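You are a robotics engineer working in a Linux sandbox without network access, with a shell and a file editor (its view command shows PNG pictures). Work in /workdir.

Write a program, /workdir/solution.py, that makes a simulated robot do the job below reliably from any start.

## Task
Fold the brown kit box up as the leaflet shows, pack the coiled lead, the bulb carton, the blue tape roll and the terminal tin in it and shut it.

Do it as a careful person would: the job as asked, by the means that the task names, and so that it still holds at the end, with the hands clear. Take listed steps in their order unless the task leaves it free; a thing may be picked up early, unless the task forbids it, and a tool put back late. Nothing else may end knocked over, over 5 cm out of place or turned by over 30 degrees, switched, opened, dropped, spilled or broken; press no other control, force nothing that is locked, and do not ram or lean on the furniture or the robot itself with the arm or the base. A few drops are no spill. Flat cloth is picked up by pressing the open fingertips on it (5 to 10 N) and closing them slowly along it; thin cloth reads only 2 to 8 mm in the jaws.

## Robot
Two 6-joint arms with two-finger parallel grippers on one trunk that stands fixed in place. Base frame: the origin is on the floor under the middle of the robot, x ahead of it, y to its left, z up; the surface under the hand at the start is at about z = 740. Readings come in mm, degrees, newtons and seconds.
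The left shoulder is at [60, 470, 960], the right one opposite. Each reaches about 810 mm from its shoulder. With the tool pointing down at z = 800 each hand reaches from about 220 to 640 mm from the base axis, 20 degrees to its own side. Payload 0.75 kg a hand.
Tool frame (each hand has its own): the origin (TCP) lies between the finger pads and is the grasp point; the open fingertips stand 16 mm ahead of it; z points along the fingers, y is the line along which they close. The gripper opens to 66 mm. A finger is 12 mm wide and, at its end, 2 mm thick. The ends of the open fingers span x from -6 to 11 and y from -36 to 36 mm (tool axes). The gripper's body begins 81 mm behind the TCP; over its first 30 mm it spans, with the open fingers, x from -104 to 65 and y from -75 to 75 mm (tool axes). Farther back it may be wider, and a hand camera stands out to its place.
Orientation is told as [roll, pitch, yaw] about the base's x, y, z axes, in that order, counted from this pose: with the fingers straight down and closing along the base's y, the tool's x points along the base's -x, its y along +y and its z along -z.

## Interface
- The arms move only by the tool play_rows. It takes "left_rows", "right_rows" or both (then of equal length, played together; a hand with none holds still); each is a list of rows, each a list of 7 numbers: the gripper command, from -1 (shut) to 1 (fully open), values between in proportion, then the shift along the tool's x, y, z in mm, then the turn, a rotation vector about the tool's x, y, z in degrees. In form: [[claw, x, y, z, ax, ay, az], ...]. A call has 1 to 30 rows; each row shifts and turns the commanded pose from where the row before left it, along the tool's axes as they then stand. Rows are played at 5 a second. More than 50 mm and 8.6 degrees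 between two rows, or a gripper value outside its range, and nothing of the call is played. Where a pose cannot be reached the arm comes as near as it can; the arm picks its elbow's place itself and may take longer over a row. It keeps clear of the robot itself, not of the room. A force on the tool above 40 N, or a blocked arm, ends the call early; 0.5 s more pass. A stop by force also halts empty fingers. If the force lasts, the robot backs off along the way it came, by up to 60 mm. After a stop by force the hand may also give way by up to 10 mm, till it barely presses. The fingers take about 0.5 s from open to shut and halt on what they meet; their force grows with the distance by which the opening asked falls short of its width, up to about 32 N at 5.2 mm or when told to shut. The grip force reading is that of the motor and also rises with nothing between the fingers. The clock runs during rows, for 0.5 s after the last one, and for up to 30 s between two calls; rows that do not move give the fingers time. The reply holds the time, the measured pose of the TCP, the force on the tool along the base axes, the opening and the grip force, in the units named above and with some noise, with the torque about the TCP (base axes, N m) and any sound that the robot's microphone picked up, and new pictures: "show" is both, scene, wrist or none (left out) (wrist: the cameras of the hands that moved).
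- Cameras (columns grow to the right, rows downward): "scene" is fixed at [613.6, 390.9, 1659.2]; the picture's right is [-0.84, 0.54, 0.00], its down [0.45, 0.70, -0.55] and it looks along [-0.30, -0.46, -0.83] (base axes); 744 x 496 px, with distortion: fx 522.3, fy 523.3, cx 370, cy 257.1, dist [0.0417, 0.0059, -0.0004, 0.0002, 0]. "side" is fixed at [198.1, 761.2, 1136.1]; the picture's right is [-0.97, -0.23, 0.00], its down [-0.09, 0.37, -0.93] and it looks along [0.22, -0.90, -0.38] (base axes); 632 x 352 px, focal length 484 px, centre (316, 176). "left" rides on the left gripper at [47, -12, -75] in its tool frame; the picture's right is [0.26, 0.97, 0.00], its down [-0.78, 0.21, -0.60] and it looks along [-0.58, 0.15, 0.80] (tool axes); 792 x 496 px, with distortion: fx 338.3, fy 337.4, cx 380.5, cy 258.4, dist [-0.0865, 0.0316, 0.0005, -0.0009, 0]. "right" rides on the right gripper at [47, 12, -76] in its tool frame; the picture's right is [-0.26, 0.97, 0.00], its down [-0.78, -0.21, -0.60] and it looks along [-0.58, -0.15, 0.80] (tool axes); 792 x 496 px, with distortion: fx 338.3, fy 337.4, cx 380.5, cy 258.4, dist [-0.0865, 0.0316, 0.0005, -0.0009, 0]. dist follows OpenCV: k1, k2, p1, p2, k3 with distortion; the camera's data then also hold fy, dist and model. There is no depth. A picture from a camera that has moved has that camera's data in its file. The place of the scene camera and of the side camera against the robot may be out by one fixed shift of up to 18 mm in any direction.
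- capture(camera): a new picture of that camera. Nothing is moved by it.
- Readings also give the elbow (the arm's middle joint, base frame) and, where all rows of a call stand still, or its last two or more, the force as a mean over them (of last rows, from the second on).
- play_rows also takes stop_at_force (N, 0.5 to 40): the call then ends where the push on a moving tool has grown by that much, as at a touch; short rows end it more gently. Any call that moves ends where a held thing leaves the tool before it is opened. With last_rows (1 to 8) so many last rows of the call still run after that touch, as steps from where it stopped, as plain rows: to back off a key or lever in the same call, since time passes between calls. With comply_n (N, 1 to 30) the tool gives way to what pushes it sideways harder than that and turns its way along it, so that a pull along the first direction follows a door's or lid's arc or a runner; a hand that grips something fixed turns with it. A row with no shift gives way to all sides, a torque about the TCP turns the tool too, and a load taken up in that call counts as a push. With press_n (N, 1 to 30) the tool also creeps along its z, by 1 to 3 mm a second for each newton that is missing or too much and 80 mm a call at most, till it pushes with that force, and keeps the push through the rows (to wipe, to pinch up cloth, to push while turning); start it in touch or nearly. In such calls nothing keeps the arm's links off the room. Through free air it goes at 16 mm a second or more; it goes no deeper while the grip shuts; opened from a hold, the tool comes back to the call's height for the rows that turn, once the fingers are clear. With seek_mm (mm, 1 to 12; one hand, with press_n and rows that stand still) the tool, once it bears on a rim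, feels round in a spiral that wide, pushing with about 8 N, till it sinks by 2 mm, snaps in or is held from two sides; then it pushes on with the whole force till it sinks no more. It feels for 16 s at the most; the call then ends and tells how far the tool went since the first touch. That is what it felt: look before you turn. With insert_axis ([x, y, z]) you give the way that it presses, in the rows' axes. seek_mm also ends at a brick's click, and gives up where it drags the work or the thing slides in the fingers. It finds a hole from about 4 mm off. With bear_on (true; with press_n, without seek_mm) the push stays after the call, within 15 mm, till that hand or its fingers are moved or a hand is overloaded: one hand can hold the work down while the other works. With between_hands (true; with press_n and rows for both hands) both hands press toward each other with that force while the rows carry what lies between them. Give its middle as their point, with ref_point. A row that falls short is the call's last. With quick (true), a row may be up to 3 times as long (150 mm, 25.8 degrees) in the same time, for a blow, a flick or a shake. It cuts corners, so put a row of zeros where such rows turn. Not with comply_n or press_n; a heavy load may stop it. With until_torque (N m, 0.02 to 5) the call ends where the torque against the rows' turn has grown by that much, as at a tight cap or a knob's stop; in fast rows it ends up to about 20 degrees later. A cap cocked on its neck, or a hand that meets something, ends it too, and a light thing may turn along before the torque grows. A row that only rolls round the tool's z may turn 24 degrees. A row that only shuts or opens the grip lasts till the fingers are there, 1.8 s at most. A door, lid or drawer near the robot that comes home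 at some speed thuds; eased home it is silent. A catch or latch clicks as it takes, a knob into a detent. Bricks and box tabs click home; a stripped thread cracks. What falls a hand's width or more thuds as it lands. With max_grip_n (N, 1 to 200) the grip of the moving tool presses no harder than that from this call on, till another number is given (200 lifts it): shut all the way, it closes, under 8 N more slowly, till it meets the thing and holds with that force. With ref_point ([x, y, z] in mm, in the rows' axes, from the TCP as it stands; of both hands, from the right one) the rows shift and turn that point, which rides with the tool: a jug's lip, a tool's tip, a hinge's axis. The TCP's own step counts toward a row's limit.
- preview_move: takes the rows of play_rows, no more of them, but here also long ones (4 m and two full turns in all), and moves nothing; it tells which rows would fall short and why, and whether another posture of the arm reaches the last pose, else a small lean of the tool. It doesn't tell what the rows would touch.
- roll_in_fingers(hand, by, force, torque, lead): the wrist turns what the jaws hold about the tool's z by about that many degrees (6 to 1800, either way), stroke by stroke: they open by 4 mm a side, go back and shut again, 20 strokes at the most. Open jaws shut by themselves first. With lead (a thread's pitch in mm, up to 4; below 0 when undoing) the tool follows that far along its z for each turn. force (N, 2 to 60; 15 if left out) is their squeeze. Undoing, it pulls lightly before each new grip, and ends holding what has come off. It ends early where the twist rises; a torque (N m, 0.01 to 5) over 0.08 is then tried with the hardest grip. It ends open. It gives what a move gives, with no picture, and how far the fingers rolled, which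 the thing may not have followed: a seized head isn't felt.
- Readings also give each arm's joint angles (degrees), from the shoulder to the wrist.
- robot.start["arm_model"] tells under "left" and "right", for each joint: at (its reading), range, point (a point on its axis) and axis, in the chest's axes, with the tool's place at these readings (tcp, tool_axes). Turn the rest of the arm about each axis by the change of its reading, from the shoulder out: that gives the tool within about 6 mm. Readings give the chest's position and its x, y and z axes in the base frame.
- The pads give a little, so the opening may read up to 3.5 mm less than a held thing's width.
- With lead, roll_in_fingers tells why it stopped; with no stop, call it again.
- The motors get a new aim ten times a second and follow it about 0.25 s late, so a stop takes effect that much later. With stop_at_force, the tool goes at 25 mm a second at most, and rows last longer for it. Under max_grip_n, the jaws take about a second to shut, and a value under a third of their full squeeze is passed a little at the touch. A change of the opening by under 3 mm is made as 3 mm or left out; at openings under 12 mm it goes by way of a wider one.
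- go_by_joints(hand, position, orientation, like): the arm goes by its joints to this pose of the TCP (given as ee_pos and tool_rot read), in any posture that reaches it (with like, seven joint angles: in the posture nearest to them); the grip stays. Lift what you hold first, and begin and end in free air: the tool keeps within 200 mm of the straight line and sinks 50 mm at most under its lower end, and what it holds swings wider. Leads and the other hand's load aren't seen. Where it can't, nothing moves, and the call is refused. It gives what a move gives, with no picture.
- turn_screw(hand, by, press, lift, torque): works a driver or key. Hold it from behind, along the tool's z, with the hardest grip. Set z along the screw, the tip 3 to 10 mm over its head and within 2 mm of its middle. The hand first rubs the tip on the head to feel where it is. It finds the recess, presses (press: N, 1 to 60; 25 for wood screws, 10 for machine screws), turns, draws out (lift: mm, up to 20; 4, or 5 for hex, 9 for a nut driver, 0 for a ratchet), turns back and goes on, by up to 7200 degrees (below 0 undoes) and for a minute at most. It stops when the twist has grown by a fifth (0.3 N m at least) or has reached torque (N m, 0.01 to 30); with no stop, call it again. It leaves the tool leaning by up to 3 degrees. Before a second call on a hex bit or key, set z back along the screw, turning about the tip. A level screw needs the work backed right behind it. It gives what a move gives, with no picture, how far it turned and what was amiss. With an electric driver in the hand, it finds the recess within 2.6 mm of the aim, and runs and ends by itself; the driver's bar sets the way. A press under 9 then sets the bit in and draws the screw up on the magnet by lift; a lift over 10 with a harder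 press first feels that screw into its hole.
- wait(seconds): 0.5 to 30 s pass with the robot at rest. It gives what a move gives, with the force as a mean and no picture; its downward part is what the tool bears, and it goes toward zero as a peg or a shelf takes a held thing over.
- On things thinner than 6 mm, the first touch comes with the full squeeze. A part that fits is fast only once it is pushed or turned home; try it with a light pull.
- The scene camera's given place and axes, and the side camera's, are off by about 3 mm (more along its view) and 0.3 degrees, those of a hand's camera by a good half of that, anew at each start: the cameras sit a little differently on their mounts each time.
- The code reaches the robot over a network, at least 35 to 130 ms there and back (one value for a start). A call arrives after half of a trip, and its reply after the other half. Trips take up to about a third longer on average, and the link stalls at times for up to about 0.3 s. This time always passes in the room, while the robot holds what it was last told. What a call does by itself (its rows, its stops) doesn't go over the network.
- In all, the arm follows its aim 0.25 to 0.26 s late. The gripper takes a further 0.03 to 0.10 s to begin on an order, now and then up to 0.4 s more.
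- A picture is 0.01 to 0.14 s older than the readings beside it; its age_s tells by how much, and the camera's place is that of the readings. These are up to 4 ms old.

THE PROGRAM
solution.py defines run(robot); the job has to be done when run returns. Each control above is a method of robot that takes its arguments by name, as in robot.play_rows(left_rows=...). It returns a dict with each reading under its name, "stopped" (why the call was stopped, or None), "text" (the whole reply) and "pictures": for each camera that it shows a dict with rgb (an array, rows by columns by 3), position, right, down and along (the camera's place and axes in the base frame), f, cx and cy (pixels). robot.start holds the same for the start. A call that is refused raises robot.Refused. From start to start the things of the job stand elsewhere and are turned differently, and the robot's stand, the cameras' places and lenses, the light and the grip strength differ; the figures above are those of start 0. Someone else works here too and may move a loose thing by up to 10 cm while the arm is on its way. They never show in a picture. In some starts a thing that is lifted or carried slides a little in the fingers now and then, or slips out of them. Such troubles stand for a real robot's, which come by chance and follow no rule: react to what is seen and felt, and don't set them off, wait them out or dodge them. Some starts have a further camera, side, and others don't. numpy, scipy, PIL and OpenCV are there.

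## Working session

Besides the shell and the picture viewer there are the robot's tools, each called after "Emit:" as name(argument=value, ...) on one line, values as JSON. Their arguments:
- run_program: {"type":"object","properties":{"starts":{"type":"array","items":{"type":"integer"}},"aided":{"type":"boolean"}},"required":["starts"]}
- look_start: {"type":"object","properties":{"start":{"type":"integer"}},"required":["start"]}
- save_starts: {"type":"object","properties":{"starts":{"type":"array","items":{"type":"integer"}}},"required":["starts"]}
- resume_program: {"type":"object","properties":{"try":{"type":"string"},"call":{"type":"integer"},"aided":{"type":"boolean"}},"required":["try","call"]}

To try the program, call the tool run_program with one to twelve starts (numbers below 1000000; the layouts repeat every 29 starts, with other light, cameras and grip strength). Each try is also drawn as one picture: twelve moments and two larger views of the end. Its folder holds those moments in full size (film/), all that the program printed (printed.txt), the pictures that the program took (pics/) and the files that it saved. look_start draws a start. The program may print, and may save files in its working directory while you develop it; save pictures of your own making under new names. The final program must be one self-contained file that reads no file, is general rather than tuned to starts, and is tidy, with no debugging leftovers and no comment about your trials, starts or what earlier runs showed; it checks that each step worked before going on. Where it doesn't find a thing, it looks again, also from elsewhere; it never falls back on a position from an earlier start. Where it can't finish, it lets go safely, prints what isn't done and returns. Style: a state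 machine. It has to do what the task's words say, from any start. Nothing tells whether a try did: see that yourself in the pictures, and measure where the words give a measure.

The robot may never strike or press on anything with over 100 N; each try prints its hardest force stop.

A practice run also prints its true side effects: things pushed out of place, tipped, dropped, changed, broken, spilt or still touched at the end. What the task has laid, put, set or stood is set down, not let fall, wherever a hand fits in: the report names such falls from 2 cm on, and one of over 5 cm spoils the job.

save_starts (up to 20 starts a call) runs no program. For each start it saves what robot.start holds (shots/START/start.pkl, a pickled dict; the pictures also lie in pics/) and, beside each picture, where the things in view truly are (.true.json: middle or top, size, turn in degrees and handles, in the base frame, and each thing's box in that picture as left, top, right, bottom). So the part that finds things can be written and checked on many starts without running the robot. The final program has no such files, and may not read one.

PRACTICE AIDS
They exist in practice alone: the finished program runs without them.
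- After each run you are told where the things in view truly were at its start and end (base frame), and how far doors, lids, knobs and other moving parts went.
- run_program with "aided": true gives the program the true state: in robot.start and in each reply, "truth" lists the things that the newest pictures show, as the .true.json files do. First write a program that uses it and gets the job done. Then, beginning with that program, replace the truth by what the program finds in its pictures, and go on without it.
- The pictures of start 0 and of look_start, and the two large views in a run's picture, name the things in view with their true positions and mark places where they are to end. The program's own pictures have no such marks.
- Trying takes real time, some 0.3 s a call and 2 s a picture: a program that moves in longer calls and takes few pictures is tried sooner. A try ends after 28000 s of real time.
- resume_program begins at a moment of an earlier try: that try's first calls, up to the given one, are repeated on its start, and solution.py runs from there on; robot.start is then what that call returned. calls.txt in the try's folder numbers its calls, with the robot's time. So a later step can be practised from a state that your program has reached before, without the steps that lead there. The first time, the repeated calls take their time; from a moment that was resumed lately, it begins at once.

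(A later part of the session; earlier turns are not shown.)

```bash
cd /workdir; sed -n 285,470p src/u_job.py
```

```text
            handle = folded("inner", {"top": 48}) @ aimed(panel_point("inner", 0, 25, CARD / 2), 85, 0, -90)
            self.go(F, self.box @ shifted(handle, 0, -32, 0), 58)
            self.rig.settle(F, within=2)
            self.rig.move({F: self.box @ handle}, 8)
            self.rig.settle(F, within=2)
            self.pinch(F)
            self.angles["top"] = 48
        self.handle = handle

    def carry_box(self, goal):
        if self.handle is None:
            if "front" not in self.angles and abs(yaw_of(inv(goal) @ self.box)) > 15:
                self.slide_box(self.on_table(385, 0))
            self.take_box()
        for _ in range(3):
            self.rig.move({F: goal @ self.handle}, 8, 2)
            self.box = goal
            self.look()
            if norm((self.box - goal)[:2, 3]) < 7 and abs(wrap(yaw_of(self.box) - yaw_of(goal))) < 3:
                return
        raise Trouble("the box doesn't follow the hand")

    def leave_box(self, goal, *unsure):
        """Sees to it that the box stands about there with the hands off it."""
        if norm((self.box - goal)[:2, 3]) > 25 or abs(wrap(yaw_of(self.box) - yaw_of(goal))) > 6:
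            self.carry_box(goal)
        if self.handle is not None:
            self.let_go(F, 36, 60)
            self.look(*unsure)

    # ------------------------------------------------------------ working creases

    def catch(self, hand, name, grasp, box, gap, reach, drop):
        """Pinches a flat panel of the tilted box, coming in from beside it."""
        T = box @ folded(name, {name: CAUGHT}) @ grasp
        inside = shifted(T, 0, 0, -drop)
        self.go(hand, shifted(inside, *(box[:3, :2] @ PANELS[name][2] * reach)), gap, 130)
        self.rig.settle(hand, within=2)
        self.rig.move({hand: [inside, T]}, 6)
        self.rig.settle(hand, within=2)
        self.pinch(hand, most=7)

    def crank(self, hand, name, grasp, *angles):
        """Rolls the pinched panel about its crease, against the table."""
        way = [a for start, end in zip(angles, angles[1:]) for a in np.linspace(start, end, 6)]
        self.rig.move({hand: [self.box @ folded(name, {name: a}) @ grasp for a in way]}, 8)

    def overfold(self, hand, name, along, heading, goal):
        """Presses a raised panel far beyond upright, so that it springs back to upright."""
        def way(start, end):
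            return [raised(self.box @ behind(name, a, depth_of(name) - 11, along, aimed([0, 0, 0], heading, 55)[:3, :3]), 9)
                    for a in np.linspace(start, end, 2 + int(abs(end - start) / 8))]
        forth, back = way(min(self.angles[name], 75) - 14, goal), way(goal, 75)
        self.go(hand, shifted(forth[0], *(self.box[:3, :2] @ PANELS[name][2] * 14)), OPEN)
        self.rig.settle(hand, within=2.5, tries=3)
        self.rig.move({hand: forth}, 8)
        for _ in range(8):
            if pressed_angle(name, inv(self.box) @ self.arm[hand].at) > goal - 4:
                break
            self.rig.settle(hand, tries=1)
        self.rig.wait(10)
        self.arm[hand].trim[:] = 0
        self.rig.move({hand: back + [raised(back[-1], 90)]}, 10)
        self.angles[name] = 90
        self.angles.update({ear: -24 for ear, (parent, *_) in PANELS.items() if parent == name})  # the table has bent them back


class Job(Bench):
    """The steps. Each checks its work and raises Trouble if it has to be done again."""

    def find_blank(self):
        shift = 40 * self.attempt
        poses = [(h, aimed([380, -(290 - shift) * SIGN[h], TABLE_Z + 350 - shift], 80 * SIGN[h], 90)) for h in HANDS]
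        self.views = list(self.views_from(poses))
        found = [lock_on(v, search_box([v], pose([430, 0, TABLE_Z]), {}, 260, 180)) for v in self.views]
        rim, self.box = max(found, key=lambda sighting: len(sighting[0][0]))
        check(len(rim[0]) > 70, "the flat box isn't to be seen")
        if self.box[0, 0] > 0 and not isinstance(self.rig.robot, Mirror):
            self.rig.mirror()
            return "find the flat box"

    def calibrate_arms(self):
        views = list(self.views)
        for hand in HANDS:
            self.park(OTHER[hand])
            views += self.views_from((hand, T) for T in survey_poses(hand, apply(self.box, [0, 40 + 30 * self.attempt, 0])))
        errors, self.box, agreeing = calibrate(views, self.box)
        check(agreeing >= 5 - self.attempt // 2, "the pictures of the flat box don't agree")
        for hand, arm in self.arm.items():
            arm.base, arm.offset, arm.mount = errors[hand]
        for view in views:
            view.pose = view.camera(*errors[view.hand])
        self.views = views

    def survey_table(self):
        for hand in (B, F):
            self.views += self.views_from(self.scan_poses(hand, self.attempt > 0))
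        edge = find_table_edge(self.views)
        check(edge is not None, "the table's edge isn't to be seen")
        for name, kind in ITEMS.items():
            self.items[name] = best_sighting(self.views, kind)
            check(self.items[name] is not None, f"the {name} isn't to be seen")
        spots = bare_spots(self.views)
        self.edge, self.spots, self.views = edge, spots[(spots[:, 0] > edge[0, 3] + 60) & (spots[:, 0] < 610)], []

    def make_room(self):
        """Sets aside what lies where the box will be moved, and what is hard to reach."""
        stations = [self.at_edge(72, 0), self.at_edge(86, -20, 378), place(460, 15)]
        blank = placed(np.vstack([RIM, FACES]), {})
        swept = np.vstack([apply(blend(a, b, s), blank) for a, b in zip([self.box] + stations, stations)
                           for s in (0, 0.3, 0.7, 1)] + [HAND_LANES])
        for name in sorted(ITEMS, key=lambda name: -abs(self.items[name][1, 3])):
            if distance_to(self.items[name][None, :3, 3], swept)[0] < 55 or not self.handy(name):
                self.park(OTHER[self.hand_for(name)])
                self.set_aside(name, swept)

    def lay_over_edge(self):
        self.slide_box(self.at_edge(72, 0))

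    def crease_front(self):
        """Seesaws the blank on the table's edge, pinches the lifted front end and bends it at the wall's top."""
        if self.attempt:
            self.lay_over_edge()
        pivot = self.inland()
        press = self.box @ aimed([pivot + 34, 50, 8], -45, 60, 90)
        back = max(0, BODY_X + 2 * self.attempt - self.arm[B].reading_at(press)[0, 3])
        press, lever = shifted(press, back, 0, 0), 34 - back
        self.go(B, press, 0)
        self.rig.settle(B)
        self.shift(B, 0, 0, -4 - 0.36 * lever - 2 * self.attempt, speed=2)
        self.rig.settle(B, tries=2)
        check(self.arm[B].miss[2] < 3, "the blank doesn't tip")
        grasp = aimed(panel_point("top", -25, 1, CARD / 2), 85, 0, -90)
        # Card that is pinched across the crease works itself out; fingers that stop short would bend the next crease.
        self.catch(F, "top", grasp @ pose([0, 0, 3]), self.box @ tilted(FAR, 18, pivot), 54, 62, 0)
        self.rig.move({F: self.box @ folded("top", {"top": 60}) @ grasp, B: shifted(press, 0, 0, 15)}, 4, 3)
        self.go(B, self.lookout(B), OPEN)
        self.crank(F, "top", grasp, 60, 100, 50)
        self.handle, self.angles["top"] = folded("top", {"top": 50}) @ grasp, 50

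    def raise_panel(self, name, station, along, heading, peak=100):
        """Tilts the box with the front hand so that the other one can pinch a panel and bend it up."""
        if self.angles.get(name, 0) > 35:
            return
        self.middle, tilt = 0 if name in SIDES else 150, 17 + 3 * self.attempt
        side, self.unsure = FAR if name == "flap" else name[1], [name]
        self.carry_box(station)
        pivot = 86 if side == NEAR else min(86, self.inland())
        self.rig.move({F: self.box @ tilted(side, tilt, pivot) @ self.handle}, 5, 2)
        grasp = aimed(panel_point(name, along, depth_of(name) - 27, CARD / 2), heading, 0, -90 * side)
        self.catch(B, name, grasp, self.box @ tilted(side, tilt, pivot), OPEN, 30, 8)
        steps = np.linspace(0, 1, 5)[1:]
        boxes = [self.box @ tilted(side, tilt * (1 - s), pivot) for s in steps]
        self.rig.move({F: [box @ self.handle for box in boxes],
                       B: [box @ folded(name, {name: CAUGHT + 35 * s}) @ grasp for box, s in zip(boxes, steps)]}, 5)
        self.crank(B, name, grasp, CAUGHT + 35, peak, 0.7 * peak)
        self.let_go(B)
        self.angles[name] = 0.55 * peak - 8
        self.look()

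    def stand_up(self, names, station, worker, along, held):
        """Overfolds two raised panels while the other hand holds the box down."""
        s, self.unsure = SIGN[worker], names
        self.leave_box(station, *names)
        self.hold(OTHER[worker], (0, held), 90 * s, 58)
        for name in names:
            if self.angles[name] < 84:
                self.overfold(worker, name, along, -90 * s, 152 + 4 * self.attempt)
        self.let_up(OTHER[worker])
        self.look(*names)
        check(min(self.angles[name] for name in names) > 80, "a wall doesn't stay up")

    def flatten_front(self):
        """Presses the inner wall down again; the ears have to pass just over its crease."""
        way = [self.box @ aimed(apply(folded("top", {"top": a}), [0, -170, 4]), 90, 90 - a / 3) for a in (70, 50, 30, 10, -8)]
        self.go(F, way[0], 0, 90)
        self.rig.move({F: way[1:]}, 6)
        self.rig.bear(F, 9)
        self.rig.wait(5 + 5 * self.attempt)
        self.let_up(F)
        self.angles["top"] = 15

    def fold_ear(self, hand, name, peak, seconds, rest):
        """Pinches an ear, swings it in to its peak angle and holds it there, so that it springs back to its rest angle."""
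        def way(*keys):
            return [self.box @ ear_grasp(name, *key) for a, b in zip(keys, keys[1:])
```

```bash
cd /workdir; cat src/a_core.py src/b_box.py
```

```text
"""Folds the kit box up from its flat blank, packs the four things in it and shuts it.

The hands' cameras find the blank, calibrate the arms on it and follow the box from then on. The job is a state
machine (STEPS and work, at the end): each step checks its result and is tried again after a new look if that is amiss.
"""
import math
import re
from collections import namedtuple
from contextlib import suppress
from itertools import takewhile

import cv2
import numpy as np
from scipy.ndimage import map_coordinates
from scipy.spatial import KDTree
from scipy.spatial.transform import Rotation

# ---------------------------------------------------------------- geometry (mm, degrees)

inv = np.linalg.inv
norm = np.linalg.norm
UP = np.array([0.0, 0.0, 1.0])


def vec(*v):
    return np.array(v, float)


def unit(v):
    return np.asarray(v, float) / norm(v)


def cosd(a):
    return math.cos(math.radians(a))


def sind(a):
    return math.sin(math.radians(a))


def atand(y, x):
    return math.degrees(math.atan2(y, x))


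def wrap(a):
    return (a + 180.0) % 360.0 - 180.0


def rx(a):
    return np.array([[1, 0, 0], [0, cosd(a), -sind(a)], [0, sind(a), cosd(a)]])


def ry(a):
    return np.array([[cosd(a), 0, sind(a)], [0, 1, 0], [-sind(a), 0, cosd(a)]])


def rz(a):
    return np.array([[cosd(a), -sind(a), 0], [sind(a), cosd(a), 0], [0, 0, 1]])


def turn(v):
    return cv2.Rodrigues(np.radians(np.asarray(v, float)))[0]


def turn_of(R):
    return Rotation.from_matrix(R).as_rotvec(degrees=True)


def pose(p, R=None):
    T = np.eye(4)
    T[:3, 3] = p
    if R is not None:
        T[:3, :3] = R
    return T


def yaw_of(T):
    return atand(T[1, 0], T[0, 0])


def apply(T, points):
    return np.asarray(points, float) @ T[:3, :3].T + T[:3, 3]


def shifted(T, *v):
    return pose(vec(*v)) @ T


def blend(A, B, s):
    return pose(A[:3, 3] + s * (B[:3, 3] - A[:3, 3]), A[:3, :3] @ turn(s * turn_of(A[:3, :3].T @ B[:3, :3])))


def distance_to(points, others):
    """For each point the level distance to the nearest of the others."""
    return KDTree(others[:, :2]).query(points[:, :2])[0]


def robust_fit(residuals, x, spread, scale, rounds=5):
    """Gauss-Newton with Cauchy weights; spread is the prior's deviation of each unknown from 0."""
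    x = np.array(x, float)
    prior = 1.0 / np.asarray(spread, float) ** 2
    for k in range(rounds):
        r = residuals(x)
        J = np.stack([(residuals(x + d) - r) * 1e3 for d in np.eye(len(x)) * 1e-3], 1)
        w = 1.0 / (1.0 + (r / (scale * max(1, 3 - k))) ** 2)
        H = J.T @ (J * w[:, None]) + np.diag(prior)
        x -= np.linalg.solve(H, J.T @ (w * r) + prior * x)
    return x, residuals(x)


# ---------------------------------------------------------------- the arms

HANDS = ("left", "right")
SIGN = {"left": -1.0, "right": 1.0}
OTHER = {"left": "right", "right": "left"}
JOINT_MIN = vec(-175, -104, 2, -175, -105, -175)
JOINT_MAX = vec(175, 70, 178, 175, 126, 175)
UPPER_ARM, FOREARM, WRIST_TO_TCP = vec(60, 0, 300), 300.0, 199.7
TIP = pose([4, 0, 16])  # the middle between the finger ends; all hand poses below are of this point
OPEN = 66.0


def shoulder(hand):
    return vec(60, -470 * SIGN[hand], 960)


def forward(hand, q):
    s = SIGN[hand]
    base = rz(s * q[0])
    fore = base @ ry(q[1] + q[2])
    R = fore @ rz(s * q[3]) @ ry(q[4]) @ rz(s * q[5])
    wrist = shoulder(hand) + base @ ry(q[1]) @ UPPER_ARM + fore[:, 2] * FOREARM
    return pose(wrist + R[:, 2] * WRIST_TO_TCP, R) @ TIP


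def inverse(hand, T):
    """Joint angles for a hand pose, and their margin to the nearest limit."""
    s, upper, lean = SIGN[hand], norm(UPPER_ARM), atand(UPPER_ARM[0], UPPER_ARM[2])
    d = apply(T, -TIP[:3, 3] - UP * WRIST_TO_TCP) - shoulder(hand)
    yaw, reach = atand(d[1], d[0]), norm(d)
    bend = math.degrees(math.acos(np.clip((reach ** 2 - upper ** 2 - FOREARM ** 2) / (2 * upper * FOREARM), -1, 1)))
    lift = atand(norm(d[:2]), d[2]) - atand(FOREARM * sind(bend), upper + FOREARM * cosd(bend)) - lean
    M = (rz(yaw) @ ry(lift + bend + lean)).T @ T[:3, :3]
    q = vec(s * yaw, lift, bend + lean, s * atand(M[1, 2], M[0, 2]),
            atand(norm(M[:2, 2]), M[2, 2]), s * atand(M[2, 1], -M[2, 0]))
    return q, min((q - JOINT_MIN).min(), (JOINT_MAX - q).min(), (upper + FOREARM - reach) / 2, q[4] - 3)


def read_pose(reply, hand):
    R = Rotation.from_euler("xyz", reply[hand + "_tool_rot"], degrees=True).as_matrix() @ np.diag([-1.0, 1.0, -1.0])
    return pose(reply[hand + "_ee_pos"], R) @ TIP


class Trouble(Exception):
    """A step didn't go as planned."""


class Slip(Trouble):
    """Something has left the fingers."""


class Arm:
    """One arm: its calibration, its aim, and the command that makes up for the joints' friction."""

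    STIFFNESS = vec(1.3, 5.5, 4.0, 0.4, 0.9, 0.3)  # N m a degree

    def __init__(self, hand, reply):
        self.hand = hand
        self.base, self.offset, self.mount = np.eye(4), np.zeros(6), np.eye(4)  # errors of the stand, joints and camera
        self.white = np.zeros(3)  # the table's colour in its camera
        self.trim = np.zeros(6)  # what settling has added to the command
        self.slack = np.zeros(6)  # which way each joint last moved, from -1 to 1
        self.push = np.zeros(3)  # the force that the hand is to exert at its aim, in N
        self.gap = min(OPEN, reply[hand + "_gripper_width"])
        self.note(reply)
        self.restart()

    def note(self, reply):
        self.reading = read_pose(reply, self.hand)
        self.q = inverse(self.hand, self.reading)[0]
        self.width, self.force = reply[self.hand + "_gripper_width"], norm(reply[self.hand + "_contact_force"])

    def restart(self):
        self.sent, self.q_aim = self.reading, self.q.copy()

    def pose_at(self, q):
        return self.base @ forward(self.hand, q + self.offset)

    def reading_at(self, T):
        return forward(self.hand, inverse(self.hand, inv(self.base) @ T)[0] - self.offset)

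    @property
    def at(self):
        return self.pose_at(self.q)

    @property
    def aim(self):
        return self.pose_at(self.q_aim)

    @property
    def miss(self):
        return self.at[:3, 3] - self.aim[:3, 3]

    def reaches(self, *poses, spare=1.5):
        return all(margin > spare and q[4] > 14 for q, margin in (inverse(self.hand, inv(self.base) @ T) for T in poses))

    def joints_for(self, aims):
        solved = [inverse(self.hand, inv(self.base) @ T) for T in aims]
        way = np.array([self.q_aim] + [q - self.offset for q, _ in solved])
        if min(margin for _, margin in solved) < 0.3 or abs(np.diff(way, axis=0)).max() > 90:
            raise Trouble(f"a hand can't get to {np.round(aims[-1][:3, 3])}")
        return way[1:]

    def friction_and_sag(self, q):
        """In degrees for each joint; at the shoulder both grow with the hand's lever."""
        lever = norm((apply(forward(self.hand, q), [0, 0, -110]) - shoulder(self.hand))[:2]) / 1000
        return vec(0.1, 1.85 * lever, 0.42, 0.2, 0.27, 0.1), vec(0, 1.9 * lever - 0.43, 0.03, 0, 0.1, 0)

    def correct(self):
        """Shifts the command by what each joint is short, taking up its play first."""
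        short = np.clip(self.q_aim - self.q, -1.5, 1.5)
        short[abs(short) < vec(0.04, 0.05, 0.06, 0.12, 0.12, 0.3)] = 0
        friction = self.friction_and_sag(self.q_aim)[0]
        step = short + np.sign(short) * friction * (short * self.slack < 0) * abs(self.slack)
        slack = np.clip(self.slack + step / friction, -1, 1)
        self.trim += step - friction * (slack - self.slack)
        self.slack = slack

    def row(self, q, gap):
        self.slack = np.clip(self.slack + (q - self.q_aim) / 0.15, -1, 1)
        self.trim *= math.exp(-abs(q - self.q_aim).max() / 60)
        friction, sag = self.friction_and_sag(q)
        lead = friction * self.slack - sag + self.trim
        if self.push.any():
            levers = np.array([forward(self.hand, q + d)[:3, 3] for d in np.eye(6) * 0.01]) - forward(self.hand, q)[:3, 3]
            lead += levers @ self.push * 5.73 / self.STIFFNESS
        goal = forward(self.hand, np.clip(q + lead, JOINT_MIN + 0.2, JOINT_MAX - 0.2))
        step = TIP @ inv(self.sent) @ goal @ inv(TIP)
        step = blend(np.eye(4), step, 1 / max(1, norm(step[:3, 3]) / 49, norm(turn_of(step[:3, :3])) / 8.4))
        self.sent, self.q_aim, self.gap = self.sent @ inv(TIP) @ step @ TIP, q, gap
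        return [2 * gap / OPEN - 1, *step[:3, 3].tolist(), *turn_of(step[:3, :3]).tolist()]


class Mirror:
    """The robot as seen in a mirror, left and right exchanged."""

    def __init__(self, robot):
        self.robot = robot

    @staticmethod
    def reflect(reply):
        signs = {"_ee_pos": vec(1, -1, 1), "_tool_rot": vec(-1, 1, -1), "_contact_force": vec(1, -1, 1), "_gripper_width": 1.0}
        return {**reply, **{h + key: reply[OTHER[h] + key] * sign for h in HANDS for key, sign in signs.items()}}

    def play_rows(self, **arguments):
        rows = {OTHER[h] + "_rows": (arguments.pop(h + "_rows") * vec(1, 1, -1, 1, -1, 1, -1)).tolist()
                for h in HANDS if h + "_rows" in arguments}
        return self.reflect(self.robot.play_rows(**rows, **arguments))

    def wait(self, seconds):
        return self.reflect(self.robot.wait(seconds=seconds))

    def capture(self, camera):
        shot = dict(self.robot.capture(camera=OTHER[camera])["pictures"][OTHER[camera]])
        shot.update({key: shot[key] * vec(1, -1, 1) for key in ("position", "down", "along")},
                    right=shot["right"] * vec(-1, 1, -1), rgb=shot["rgb"][:, ::-1], cx=shot["rgb"].shape[1] - 1 - shot["cx"],
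                    dist=shot.get("dist", np.zeros(5)) * vec(1, 1, 1, -1, 1))
        return {"pictures": {camera: shot}}


class Rig:
    """Both arms, moved by true hand poses."""

    def __init__(self, robot):
        self.robot, self.clicks = robot, 0
        self.arm = {h: Arm(h, robot.start) for h in HANDS}

    def mirror(self):
        """From here on each arm plays the other one's part."""
        self.robot, flip = Mirror(self.robot), np.diag([1.0, -1.0, 1.0, 1.0])
        for arm in list(self.arm.values()):
            arm.hand, arm.sent, arm.reading = OTHER[arm.hand], flip @ arm.sent @ flip, flip @ arm.reading @ flip
            self.arm[arm.hand] = arm

    def note(self, reply):
        self.clicks += sum(line.count("click") for line in reply["text"].splitlines() if line.startswith("heard"))
        for arm in self.arm.values():
            arm.note(reply)

    def wait(self, seconds):
        self.note(self.robot.wait(seconds=seconds))

    def send(self, rows, **options):
        reply = self.robot.play_rows(**{h + "_rows": r for h, r in rows.items()}, **options)
        self.note(reply)
        if reply["stopped"] or "out of reach" in reply["text"]:
            for h in HANDS if reply["stopped"] else rows:
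                self.arm[h].restart()
            why = reply["stopped"] or "a hand fell short"
            raise (Slip if "left the tool" in why else Trouble)(why)

    def move(self, ways, speed=25.0, spin=6.0, gaps=None):
        """Moves each hand through its poses, in step if they are equally many; speed and spin are per row.
        gaps gives a hand its opening at once or, as a list, at each pose."""
        ways = {h: [self.arm[h].aim] + (w if isinstance(w, list) else [w]) for h, w in ways.items()}
        legs = max(len(w) for w in ways.values()) - 1
        ways = {h: w + w[-1:] * (legs + 1 - len(w)) for h, w in ways.items()}
        counts = [max(1, math.ceil(max(max(norm(w[k + 1][:3, 3] - w[k][:3, 3]) / speed,
                                           norm(turn_of(w[k][:3, :3].T @ w[k + 1][:3, :3])) / spin)
                                       for w in ways.values()) - 1e-6)) for k in range(legs)]
        steps, plans = [(k, (i + 1) / n) for k, n in enumerate(counts) for i in range(n)], {}
        for h, w in ways.items():
            gap = (gaps or {}).get(h, self.arm[h].gap)
            keys = [self.arm[h].gap] + gap if isinstance(gap, list) else [gap] * (legs + 1)
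            plans[h] = list(zip(self.arm[h].joints_for([blend(w[k], w[k + 1], s) for k, s in steps]),
                                [float(keys[k] + s * (keys[k + 1] - keys[k])) for k, s in steps]))
        self.follow(plans)

    def follow(self, plans, slips=3):
        """Plays each hand's joint angles and openings. Card that slides out from between open fingers is no reason to stop."""
        while any(plans.values()):
            try:
                self.send({h: [self.arm[h].row(*step) for step in plan[:30]] for h, plan in plans.items()})
                plans = {h: plan[30:] for h, plan in plans.items()}
            except Slip as slip:
                plans = {h: plan[int(re.search(r"\d+", str(slip))[0]) - 1:] for h, plan in plans.items()}
                if not slips or any(plan[0][1] == 0 for plan in plans.values()):
                    raise
                idle = {h: [(arm.q_aim, arm.gap)] * max(map(len, plans.values())) for h, arm in self.arm.items()}
                plans, slips = {**idle, **plans}, slips - 1

    def bear(self, hand, force):
        """Has the hand press down with this force where it stands, building it up or easing it gently."""
        arm, rows = self.arm[hand], []
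        for arm.push in np.linspace(arm.push, -UP * force, 2 + int(abs(force + arm.push[2]) / 3))[1:]:
            rows.append(arm.row(arm.q_aim, arm.gap))
        self.send({hand: rows})

    def grip(self, hand, gap, rows=3, **options):
        self.arm[hand].gap = gap
        self.send({hand: [[2 * gap / OPEN - 1] + [0.0] * 6] * rows}, **options)
        return self.arm[hand].width

    def settle(self, *hands, within=1.2, tries=6):
        """Corrects the command till the hands stand at their aims or bear on something."""
        for _ in range(tries):
            off = [self.arm[h] for h in hands if norm(self.arm[h].miss) > within and self.arm[h].force < 22]
            if not off:
                break
            for arm in off:
                arm.correct()
            self.send({arm.hand: [arm.row(arm.q_aim, arm.gap)] for arm in off})

    def picture(self, hand):
        return View(self.robot.capture(camera=hand)["pictures"][hand], self.arm[hand])


# ---------------------------------------------------------------- the box
# Its frame lies under the middle of the base, y toward the lid. Every panel is described as it lies in the flat blank.

TABLE_Z, CARD = 740.0, 1.5


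def mirrored(half):
    return half + [(-x, y) for x, y in half[::-1]]


def box_panels():
    """For each panel its parent, a point on its crease, its outward direction and its outline."""
    panels = {
        "base": (None, None, None, mirrored([(86.25, -85.7), (86.25, 85.5)])),
        "front": ("base", (0, -85.7), (0, -1), mirrored([(87, -85.7), (87, -138.3)])),
        "top": ("front", (0, -138.3), (0, -1), mirrored([(84, -138.3), (83.3, -144)])),
        "inner": ("top", (0, -144), (0, -1), mirrored([(83.3, -144), (80.5, -193.3), (64, -193.3), (62, -195.8),
                                                      (32, -195.8), (30, -193.3)])),
        "back": ("base", (0, 85.5), (0, 1), mirrored([(86, 85.5), (86, 138.1)])),
        "lid": ("back", (0, 138.1), (0, 1), mirrored([(82.3, 138.1), (82.3, 300.8)])),
        "flap": ("lid", (0, 300.8), (0, 1), mirrored([(77.2, 300.8), (65.5, 344.5)]))}
    wing = [(82.3, 144), (92, 146.5), (101, 153), (114.9, 171), (126.4, 193.3), (126.4, 277.3), (82.3, 294.6)]
    ear = [(88.5, 82.6), (136.3, 82.6), (136.3, 122), (126.5, 141.6), (88.5, 141.6)]
    for s in (1, -1):
        panels["side", s] = ("base", (s * 86.25, 0), (s, 0),
                             [(s * 86.25, -82.6), (s * 137.8, -82.6), (s * 137.8, 82.6), (s * 86.25, 82.6)])
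        panels["wing", s] = ("lid", (s * 82.3, 0), (s, 0), [(s * x, y) for x, y in wing])
        for t in (1, -1):
            panels["ear", s, t] = (("side", s), (0, t * 82.6), (0, t), [(s * x, t * y) for x, y in ear])
    return panels


PANELS = box_panels()


def folded(name, angles):
    """The motion that takes a panel from the flat blank to its place at these crease angles."""
    parent, point, outward, _ = PANELS[name]
    if parent is None:
        return np.eye(4)
    point = vec(*point, CARD / 2)
    return folded(parent, angles) @ pose(point, turn(np.cross([*outward, 0], UP) * angles.get(name, 0))) @ pose(-point)
```

```bash
cd /workdir; cat src/d_hands.py; cat work/build.py work/dev.py work/ed.py
```

```text
# ---------------------------------------------------------------- hand poses

def hand_pose(point, along, closing=None, camera=None):
    """A hand pose from the fingers' direction and either their closing line or the camera's side."""
    z = unit(along)
    y = np.cross(z, camera) if closing is None else np.asarray(closing, float)
    y = unit(y - z * (y @ z))
    return pose(point, np.column_stack([np.cross(y, z), y, z]))


def toward(heading, dip):
    return vec(cosd(heading) * cosd(dip), sind(heading) * cosd(dip), -sind(dip))


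def aimed(point, heading, dip, roll=0.0):
    """A hand pose; with no roll the fingers close level and the camera is underneath."""
    return hand_pose(point, toward(heading, dip), camera=toward(heading, dip + 90)) @ pose([0, 0, 0], rz(roll))


def outer_finger(name, T):
    """Which finger (its sign along the hand's y) is outside or under a panel; T is in the box's frame."""
    return math.copysign(1, T[:3, 1] @ vec(*PANELS[name][2], -1))


def by_outer_finger(name, point, R):
    """The pose of the open hand whose outer finger ends at this point."""
    return pose(point, R) @ pose([0, -outer_finger(name, R) * OPEN / 2, 0])


def ear_grasp(name, side, ear):
    """The hand pose that pinches an ear from above, at these angles of its side and of itself."""
    _, s, t = name
    flat = hand_pose([s * 114, t * 122, CARD / 2], [-s, 0.1 * t, 0], camera=[0, t, 0])
    return folded(name, {("side", s): side, name: ear}) @ flat


def panel_point(name, along, out, up):
    """A point given from a panel's crease: along it, outward and upward."""
    _, crease, outward, _ = PANELS[name]
    return vec(*crease, 0) + along * np.abs([outward[1], outward[0], 0]) + out * vec(*outward, 0) + up * UP


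def depth_of(name):
    _, crease, outward, outline = PANELS[name]
    return ((np.array(outline) - crease) @ outward).max()


def finger_face(side):
    """Points along the edges of a finger, from its end."""
    return np.array([(x + dx * s, side * (y + dy * s), -s) for s in range(80)
                     for x, dx in ((-6, -0.37), (4, 0.26)) for y, dy in ((0, 0), (1.5, 0.43))])


def behind(name, angle, radius, along, R):
    """The hand pose at which the outer finger bears on a panel's outer face or on its edge."""
    outward = vec(*PANELS[name][2], 0)
    u, n = outward * cosd(angle) + UP * sind(angle), UP * cosd(angle) - outward * sind(angle)
    finger = finger_face(outer_finger(name, R)) @ R.T
    clear = (finger @ n)[radius + finger @ u <= depth_of(name)].max() + CARD / 2
    return by_outer_finger(name, panel_point(name, along, 0, CARD / 2) + radius * u - clear * n, R)


def swing(hand, A, B):
    """A straight way from A to B on which the hand turns as its joints would take it."""
    a, b = inverse(hand, A)[0], inverse(hand, B)[0]
    steps = np.linspace(0, 1, 2 + int(abs(b - a).max() / 12))[1:]
    return [pose(blend(A, B, s)[:3, 3], forward(hand, a + s * (b - a))[:3, :3]) for s in steps]


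def raised(T, height):
    """T, but at least this high above the table."""
    return shifted(T, 0, 0, max(0.0, TABLE_Z + height - T[2, 3]))


def pressed_angle(name, T):
    """The angle to which the open hand at T (in the box's frame) has pressed a panel with its outer finger."""
    side = outer_finger(name, T)
    points = apply(T, finger_face(side) + [0, side * OPEN / 2, 0]) - panel_point(name, 0, 0, CARD / 2)
    out, up = points @ vec(*PANELS[name][2], 0), points[:, 2]
    radius = np.hypot(out, up)
    angles = np.degrees(np.arctan2(up, out) + CARD / 2 / radius)
    return angles[radius <= max(depth_of(name), radius.min())].max()


def within_reach(hand, T):
    """T, drawn toward the shoulder till the arm gets there and the hand stays clear of the table's far end."""
    back = unit((shoulder(hand) - T[:3, 3]) * [1, 1, 0])
    while (inverse(hand, T)[1] < 5 or apply(T, [-125, 0, -130])[0] > 650) and norm((T[:3, 3] - shoulder(hand))[:2]) > 250:
        T = shifted(T, *(5 * back))
    return T


def heading_from(hand, point):
    return atand(*(point - shoulder(hand))[1::-1])


def pointing(hand, point):
    """The hand pose that puts the fingertips on a point, leaning as far as the reach needs."""
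    return aimed(point, heading_from(hand, point), np.interp(norm((point - shoulder(hand))[:2]), [300, 550, 700], [90, 80, 48]))


def survey_poses(hand, target):
    """Five quite different hand poses from which the camera sees a point."""
    s = SIGN[hand]
    for out, side, roll, distance in ((10, 25, 70, 270), (35, 15, -20, 230), (5, 0, -50, 300), (-5, -25, -110, 250),
                                      (25, -25, 20, 240)):
        R = rz(heading_from(hand, target)) @ ry(-out) @ rx(s * side) @ rz(s * roll) @ np.diag([-1.0, 1.0, -1.0])
        yield within_reach(hand, pose(target - R @ (unit([-0.35, 0, 0.93]) * distance + CAMERA_PLACE[hand]), R))


HAND_CORNERS = np.array([(-108, 0, -108), (61, 0, -87), (0, 75, -88), (0, -75, -88)])


def in_the_way(T, gap, points):
    """Whether any of these points lies in or between the fingers of a hand at T."""
    x, y, z = apply(inv(T), points).T
    return ((z < 2) & (abs(y) < gap / 2 + 4 - 0.43 * z) & (x > 0.37 * z - 9) & (x < 7 - 0.26 * z)).any()


def item_grasps(arm, item, kind):
    """Poses at which an arm can take a thing, the best first, each with the thing's width and a cost."""
    if kind.length == kind.width:
        sides = [(heading_from(arm.hand, item[:3, 3]) + a, kind.width, abs(wrap(a)) / 60) for a in range(0, 360, 15)]
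    else:  # the pads turn a block square as they close
        sides = [(yaw_of(item) + a, kind.length, 30) for a in (90, 270)]
        sides += [(yaw_of(item) + a + twist, kind.width, 2 * abs(twist)) for a in (0, 180) for twist in (0, 20, -20, 35, -35)]
    options = sorted((extra + abs(tilt) + 2 * abs(lean), heading, width, tilt, lean) for heading, width, extra in sides
                     for tilt in range(-50, 51, 5) for lean in (0, 8, -8, 16, -16) if width < 50 or not lean)
    for cost, heading, width, tilt, lean in options:
        R = aimed([0, 0, 0], heading, 90 - tilt)[:3, :3] @ rx(lean)
        T = pose(item[:3, 3] + UP * (7 + 28 * abs(sind(lean))) + R[:, 2] * [4, 4, 0], R)
        if (arm.reaches(T, shifted(T, 0, 0, 70), raised(T @ pose([0, 0, -50]), 95))
                and apply(T, HAND_CORNERS)[:, 2].min() > TABLE_Z + 24):
            yield T, width, cost
"""build.py final | build.py 'PYTHON SETTINGS' [runs/NNN/ck_name.pkl]"""
import sys,glob,base64,pickle
src=''.join(open(f).read() for f in sorted(glob.glob('/workdir/src/[a-y]_*.py')))
if sys.argv[1]!='final':
    st='';call=0
    if len(sys.argv)>2:
        raw=open(sys.argv[2],'rb').read(); st=base64.b64encode(raw).decode(); d=pickle.loads(raw); call=d['call']
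        print('resume',sys.argv[2].split('/')[-2],'call',call,d['state'])
    src+=f'\nSTATE={st!r}\nCALL0={call}\n'+open('/workdir/work/dev.py').read()+'\n'+sys.argv[1]+'\n'
compile(src,'solution.py','exec')
open('/workdir/solution.py','w').write(src)


# ================================================================ DEV
import pickle, os, base64, time, sys, traceback
np.set_printoptions(precision=1, suppress=True, linewidth=200)
_LOG, _TRACE = open("dev.txt", "w"), open("trace.txt", "w")
def trace(*a): print(*a, file=_TRACE, flush=True)
def log(*a): print(*a, file=_LOG, flush=True); trace(*a)
KEYS = {"left side": ("side", -1), "right side": ("side", 1), "left front ear": ("ear", -1, -1), "right front ear": ("ear", 1, -1), "left back ear": ("ear", -1, 1), "right back ear": ("ear", 1, 1),
        "front wall": "front", "wall top": "top", "inner wall": "inner", "back wall": "back", "lid": "lid", "lid flap": "flap", "left lid wing": ("wing", -1), "right lid wing": ("wing", 1)}
def abbr(k): return k if isinstance(k, str) else k[0][0].upper() + "fn"[k[1] > 0] + ("" if len(k) < 3 else "FB"[k[2] > 0])
DRY, JOB, SPY, TAG, SNAP = False, None, None, "", set()
def mirrored_now(): return JOB is not None and isinstance(JOB.rig.robot, Mirror)
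def callers(skip=("f", "follow", "_send", "_carry", "_rec", "send", "move", "<lambda>", "<genexpr>", "<listcomp>", "play_rows", "work", "run", "wrapped", "_picture", "capture", "callers", "_look")):
    out, f = [], sys._getframe()
    while f and f.f_code.co_name != "work":
        if f.f_code.co_name not in skip: out.append(f.f_code.co_name)
        f = f.f_back
    return out[::-1]
class Spy:
    def __init__(s, robot):
        s.robot, s.start, s.n, s.th, s.t = robot, robot.start, CALL0, {}, 0
        s.Refused = robot.Refused
        s.see(robot.start)
    def see(s, r):
        s.t = r.get("time_s", s.t)
        for t in r.get("truth", []): s.th[t["name"]] = dict(t, n=s.n)
    def __getattr__(s, k):
        def f(**kw):
            r = getattr(s.robot, k)(**kw); s.n += 1; s.see(r)
            for line in r.get("text", "").split("\n"):
                if line and not line.startswith(("time_s", "left_", "right_", "chest", "capture", "picture", "truth", "stopped", "taken", "right joints", "left joints")): log("   TEXT", s.n, line[:150])
            if r.get("stopped"): log("   STOPPED", s.n, r["stopped"])
            return r
        return f
def true_pose(name):
    t = SPY.th.get(name)
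    if t is None: return None
    m = mirrored_now()
    return pose([t["centre"][0], t["centre"][1] * (-1 if m else 1), TABLE_Z], rz(180 - t["yaw"] if m else t["yaw"]))
def true_angles(fresh=0):
    out = {}
    for n, k in KEYS.items():
        t = SPY.th.get("brown kit box " + n)
        if t and t["n"] >= fresh: out[(k[0], -k[1], *k[2:]) if mirrored_now() and not isinstance(k, str) else k] = t["now"]
    return out
def xyy(T): return vec(T[0, 3], T[1, 3], yaw_of(T))
def say_angles(fresh):
    new = true_angles(fresh)
    return " ".join(f"{abbr(k)}={a:.0f}" + "?" * (k not in new) for k, a in true_angles().items() if abs(a) > 2.5)
def _picture(rig, c, _p=Rig.picture):
    v = _p(rig, c); os.makedirs("v", exist_ok=True)
    f = f"v/{SPY.n:04d}_{'-'.join(callers()[:2])}_{c}".replace(" ", "_")
    if not DRY:
        cv2.imwrite(f + ".jpg", (np.clip(v.image * 160, 0, 255)).astype(np.uint8)[:, :, ::-1], [1, 97, cv2.IMWRITE_JPEG_SAMPLING_FACTOR, cv2.IMWRITE_JPEG_SAMPLING_FACTOR_444])
        pickle.dump(dict({k: x for k, x in v.__dict__.items() if k != "image"}, box=JOB.box, angles=dict(JOB.angles), true_box=true_pose("brown kit box"), true_angles=true_angles(),
                         items={n: true_pose(n) for n in ITEMS}), open(f + ".pkl", "wb"))
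    return v
Rig.picture = _picture
def _send(rig, rows, _s=Rig.send, **o):
    try: _s(rig, rows, **o)
    finally:
        Bx = inv(JOB.box) if JOB.box is not None else np.eye(4); c = callers()
        trace(f"  {SPY.n} {'.'.join(c)}", *[f"| {'FB'[h == B]} {(Bx @ rig.arm[h].at)[:3, 3]} m{Bx[:3, :3] @ rig.arm[h].miss} w{rig.arm[h].width:.1f}" for h in rows])
    if SNAP & set(c) and "settle" not in c and "look" not in c and not DRY:
        os.makedirs("v", exist_ok=True); n = SPY.n
        for h in [h for h in rows if h in SNAP] or rows:
            cv2.imwrite(f"v/{n:04d}_snap-{c[-1]}_{h}.jpg", rig.robot.capture(camera=h)["pictures"][h]["rgb"][:, :, ::-1])
        T = true_pose("brown kit box"); trace("      true", xyy(inv(JOB.box) @ T) if T is not None else "", "tilt", SPY.th.get("brown kit box", {}).get("tilt"), say_angles(n + 1))
Rig.send = _send
def _look(self, *unsure, _l=Bench.look, **kw):
    n = SPY.n
    if DRY:
        list(self.views_from([(h, self.lookout(h)) for h in ((B,) if self.handle is not None else kw.get("hands", HANDS))])); return
    before = self.box
    try: _l(self, *unsure, **kw)
    finally:
        T = true_pose("brown kit box")
        log(f"   look {SPY.n}: moved {xyy(inv(before) @ self.box)}", f"err {xyy(inv(T) @ self.box)}" if T is not None else "", *[f"{abbr(k)}~{self.angles.get(k, 0):.0f}" for k in unsure], LAST, "|", say_angles(n + 1))
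        LAST.clear()
Bench.look = _look
LAST = []
def track_box(*a, _t=track_box):
    r = _t(*a); _t.n = r[2]; return r
def disagreement(*a, _d=disagreement, _t=track_box.__kwdefaults__["_t"]):
    r = _d(*a); LAST.append(f"{_t.n}/{r:.3f}"); return r
def calibrate(*a, _c=calibrate):
    r = _c(*a); T = true_pose("brown kit box"); log("   cal", r[2], xyy(inv(T) @ r[1]) if T is not None else "", *[r[0][h][1] for h in HANDS]); return r
def _carry(self, name, *a, _c=Bench.carry_item):
    before = xyy(self.items[name]); T = true_pose(name)
    _c(self, name, *a); T2 = true_pose(name)
    log("   item", name, before[:2], "true", xyy(T)[:2] if T is not None else "", "->", xyy(self.items[name])[:2], "true", xyy(T2)[:2] if T2 is not None else "")
Bench.carry_item = _carry
def wrap_step(state, step):
    def wrapped(job):
        if state == STOP: raise SystemExit
        name = f"{list(STEPS).index(state):02d}" + (f"_{job.attempt}" if job.attempt else "")
        pickle.dump(dict(call=SPY.n, state=state, mirror=mirrored_now(), clicks=job.rig.clicks, truth=SPY.th, arms={h: dict(a.__dict__) for h, a in job.arm.items()},
                         data={k: v for k, v in job.__dict__.items() if k not in ("rig", "arm", "views", "faults")}), open(f"ck_{name}.pkl", "wb"))
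        log(f"[{name} @{SPY.n} {SPY.t:.0f}s] {state}")
        try: return step(job)
        except Trouble as e:
            log("   TROUBLE", SPY.n, e, [f.name for f in traceback.extract_tb(e.__traceback__)][1:-1])
            if HALT or DRY: raise SystemExit
            raise
    return wrapped
STOP, HALT = None, False
def _rec(self, _r=Bench.recover):
    try: _r(self)
    except Trouble as e: log("   TROUBLE in recover", SPY.n, e); raise
Bench.recover = _rec
def _survey(self, _s=Job.survey_table):
    _s(self); log("   edge", xyy(self.edge), *[f"{n.split()[-1]} {(xyy(T) - xyy(true_pose(n)))[:2]}" for n, T in self.items.items() if true_pose(n) is not None], len(self.spots))
STEPS["survey the table"] = _survey
def begin(robot):
    global JOB, SPY
    SPY = Spy(robot); JOB = job = Job(SPY)
    if not STATE: return job, list(STEPS)[0]
    st = pickle.loads(base64.b64decode(STATE))
    if st["mirror"]: job.rig.mirror()
    for h, a in job.arm.items(): a.__dict__.update(st["arms"][h])
    job.__dict__.update(st["data"]); job.rig.clicks = st["clicks"]; SPY.th = {**st["truth"], **SPY.th}
    return job, st["state"]
def run(robot):
    job, state = begin(robot)
    for k in STEPS: STEPS[k] = wrap_step(k, STEPS[k])
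    try: work(job, state); log("END", SPY.n, f"{SPY.t:.0f}s", say_angles(SPY.n - 3), *[f"{n.split()[-1]} {xyy(inv(true_pose('brown kit box')) @ true_pose(n))[:2]}" for n in ITEMS if true_pose(n) is not None])
    except SystemExit: pass
import os
os.chdir('/workdir')
A,Bx,C,D,U,DEV=('src/a_core.py','src/b_box.py','src/c_vision.py','src/d_hands.py','src/u_job.py','work/dev.py')
def sub(f,a,b):
    s=open(f).read(); assert s.count(a)==1,(f,a,s.count(a)); open(f,'w').write(s.replace(a,b))
def between(f,a,b,new):
    s=open(f).read(); assert s.count(a)==1,(f,a,s.count(a)); i=s.index(a); j=s.index(b,i); open(f,'w').write(s[:i]+new+s[j:])
```

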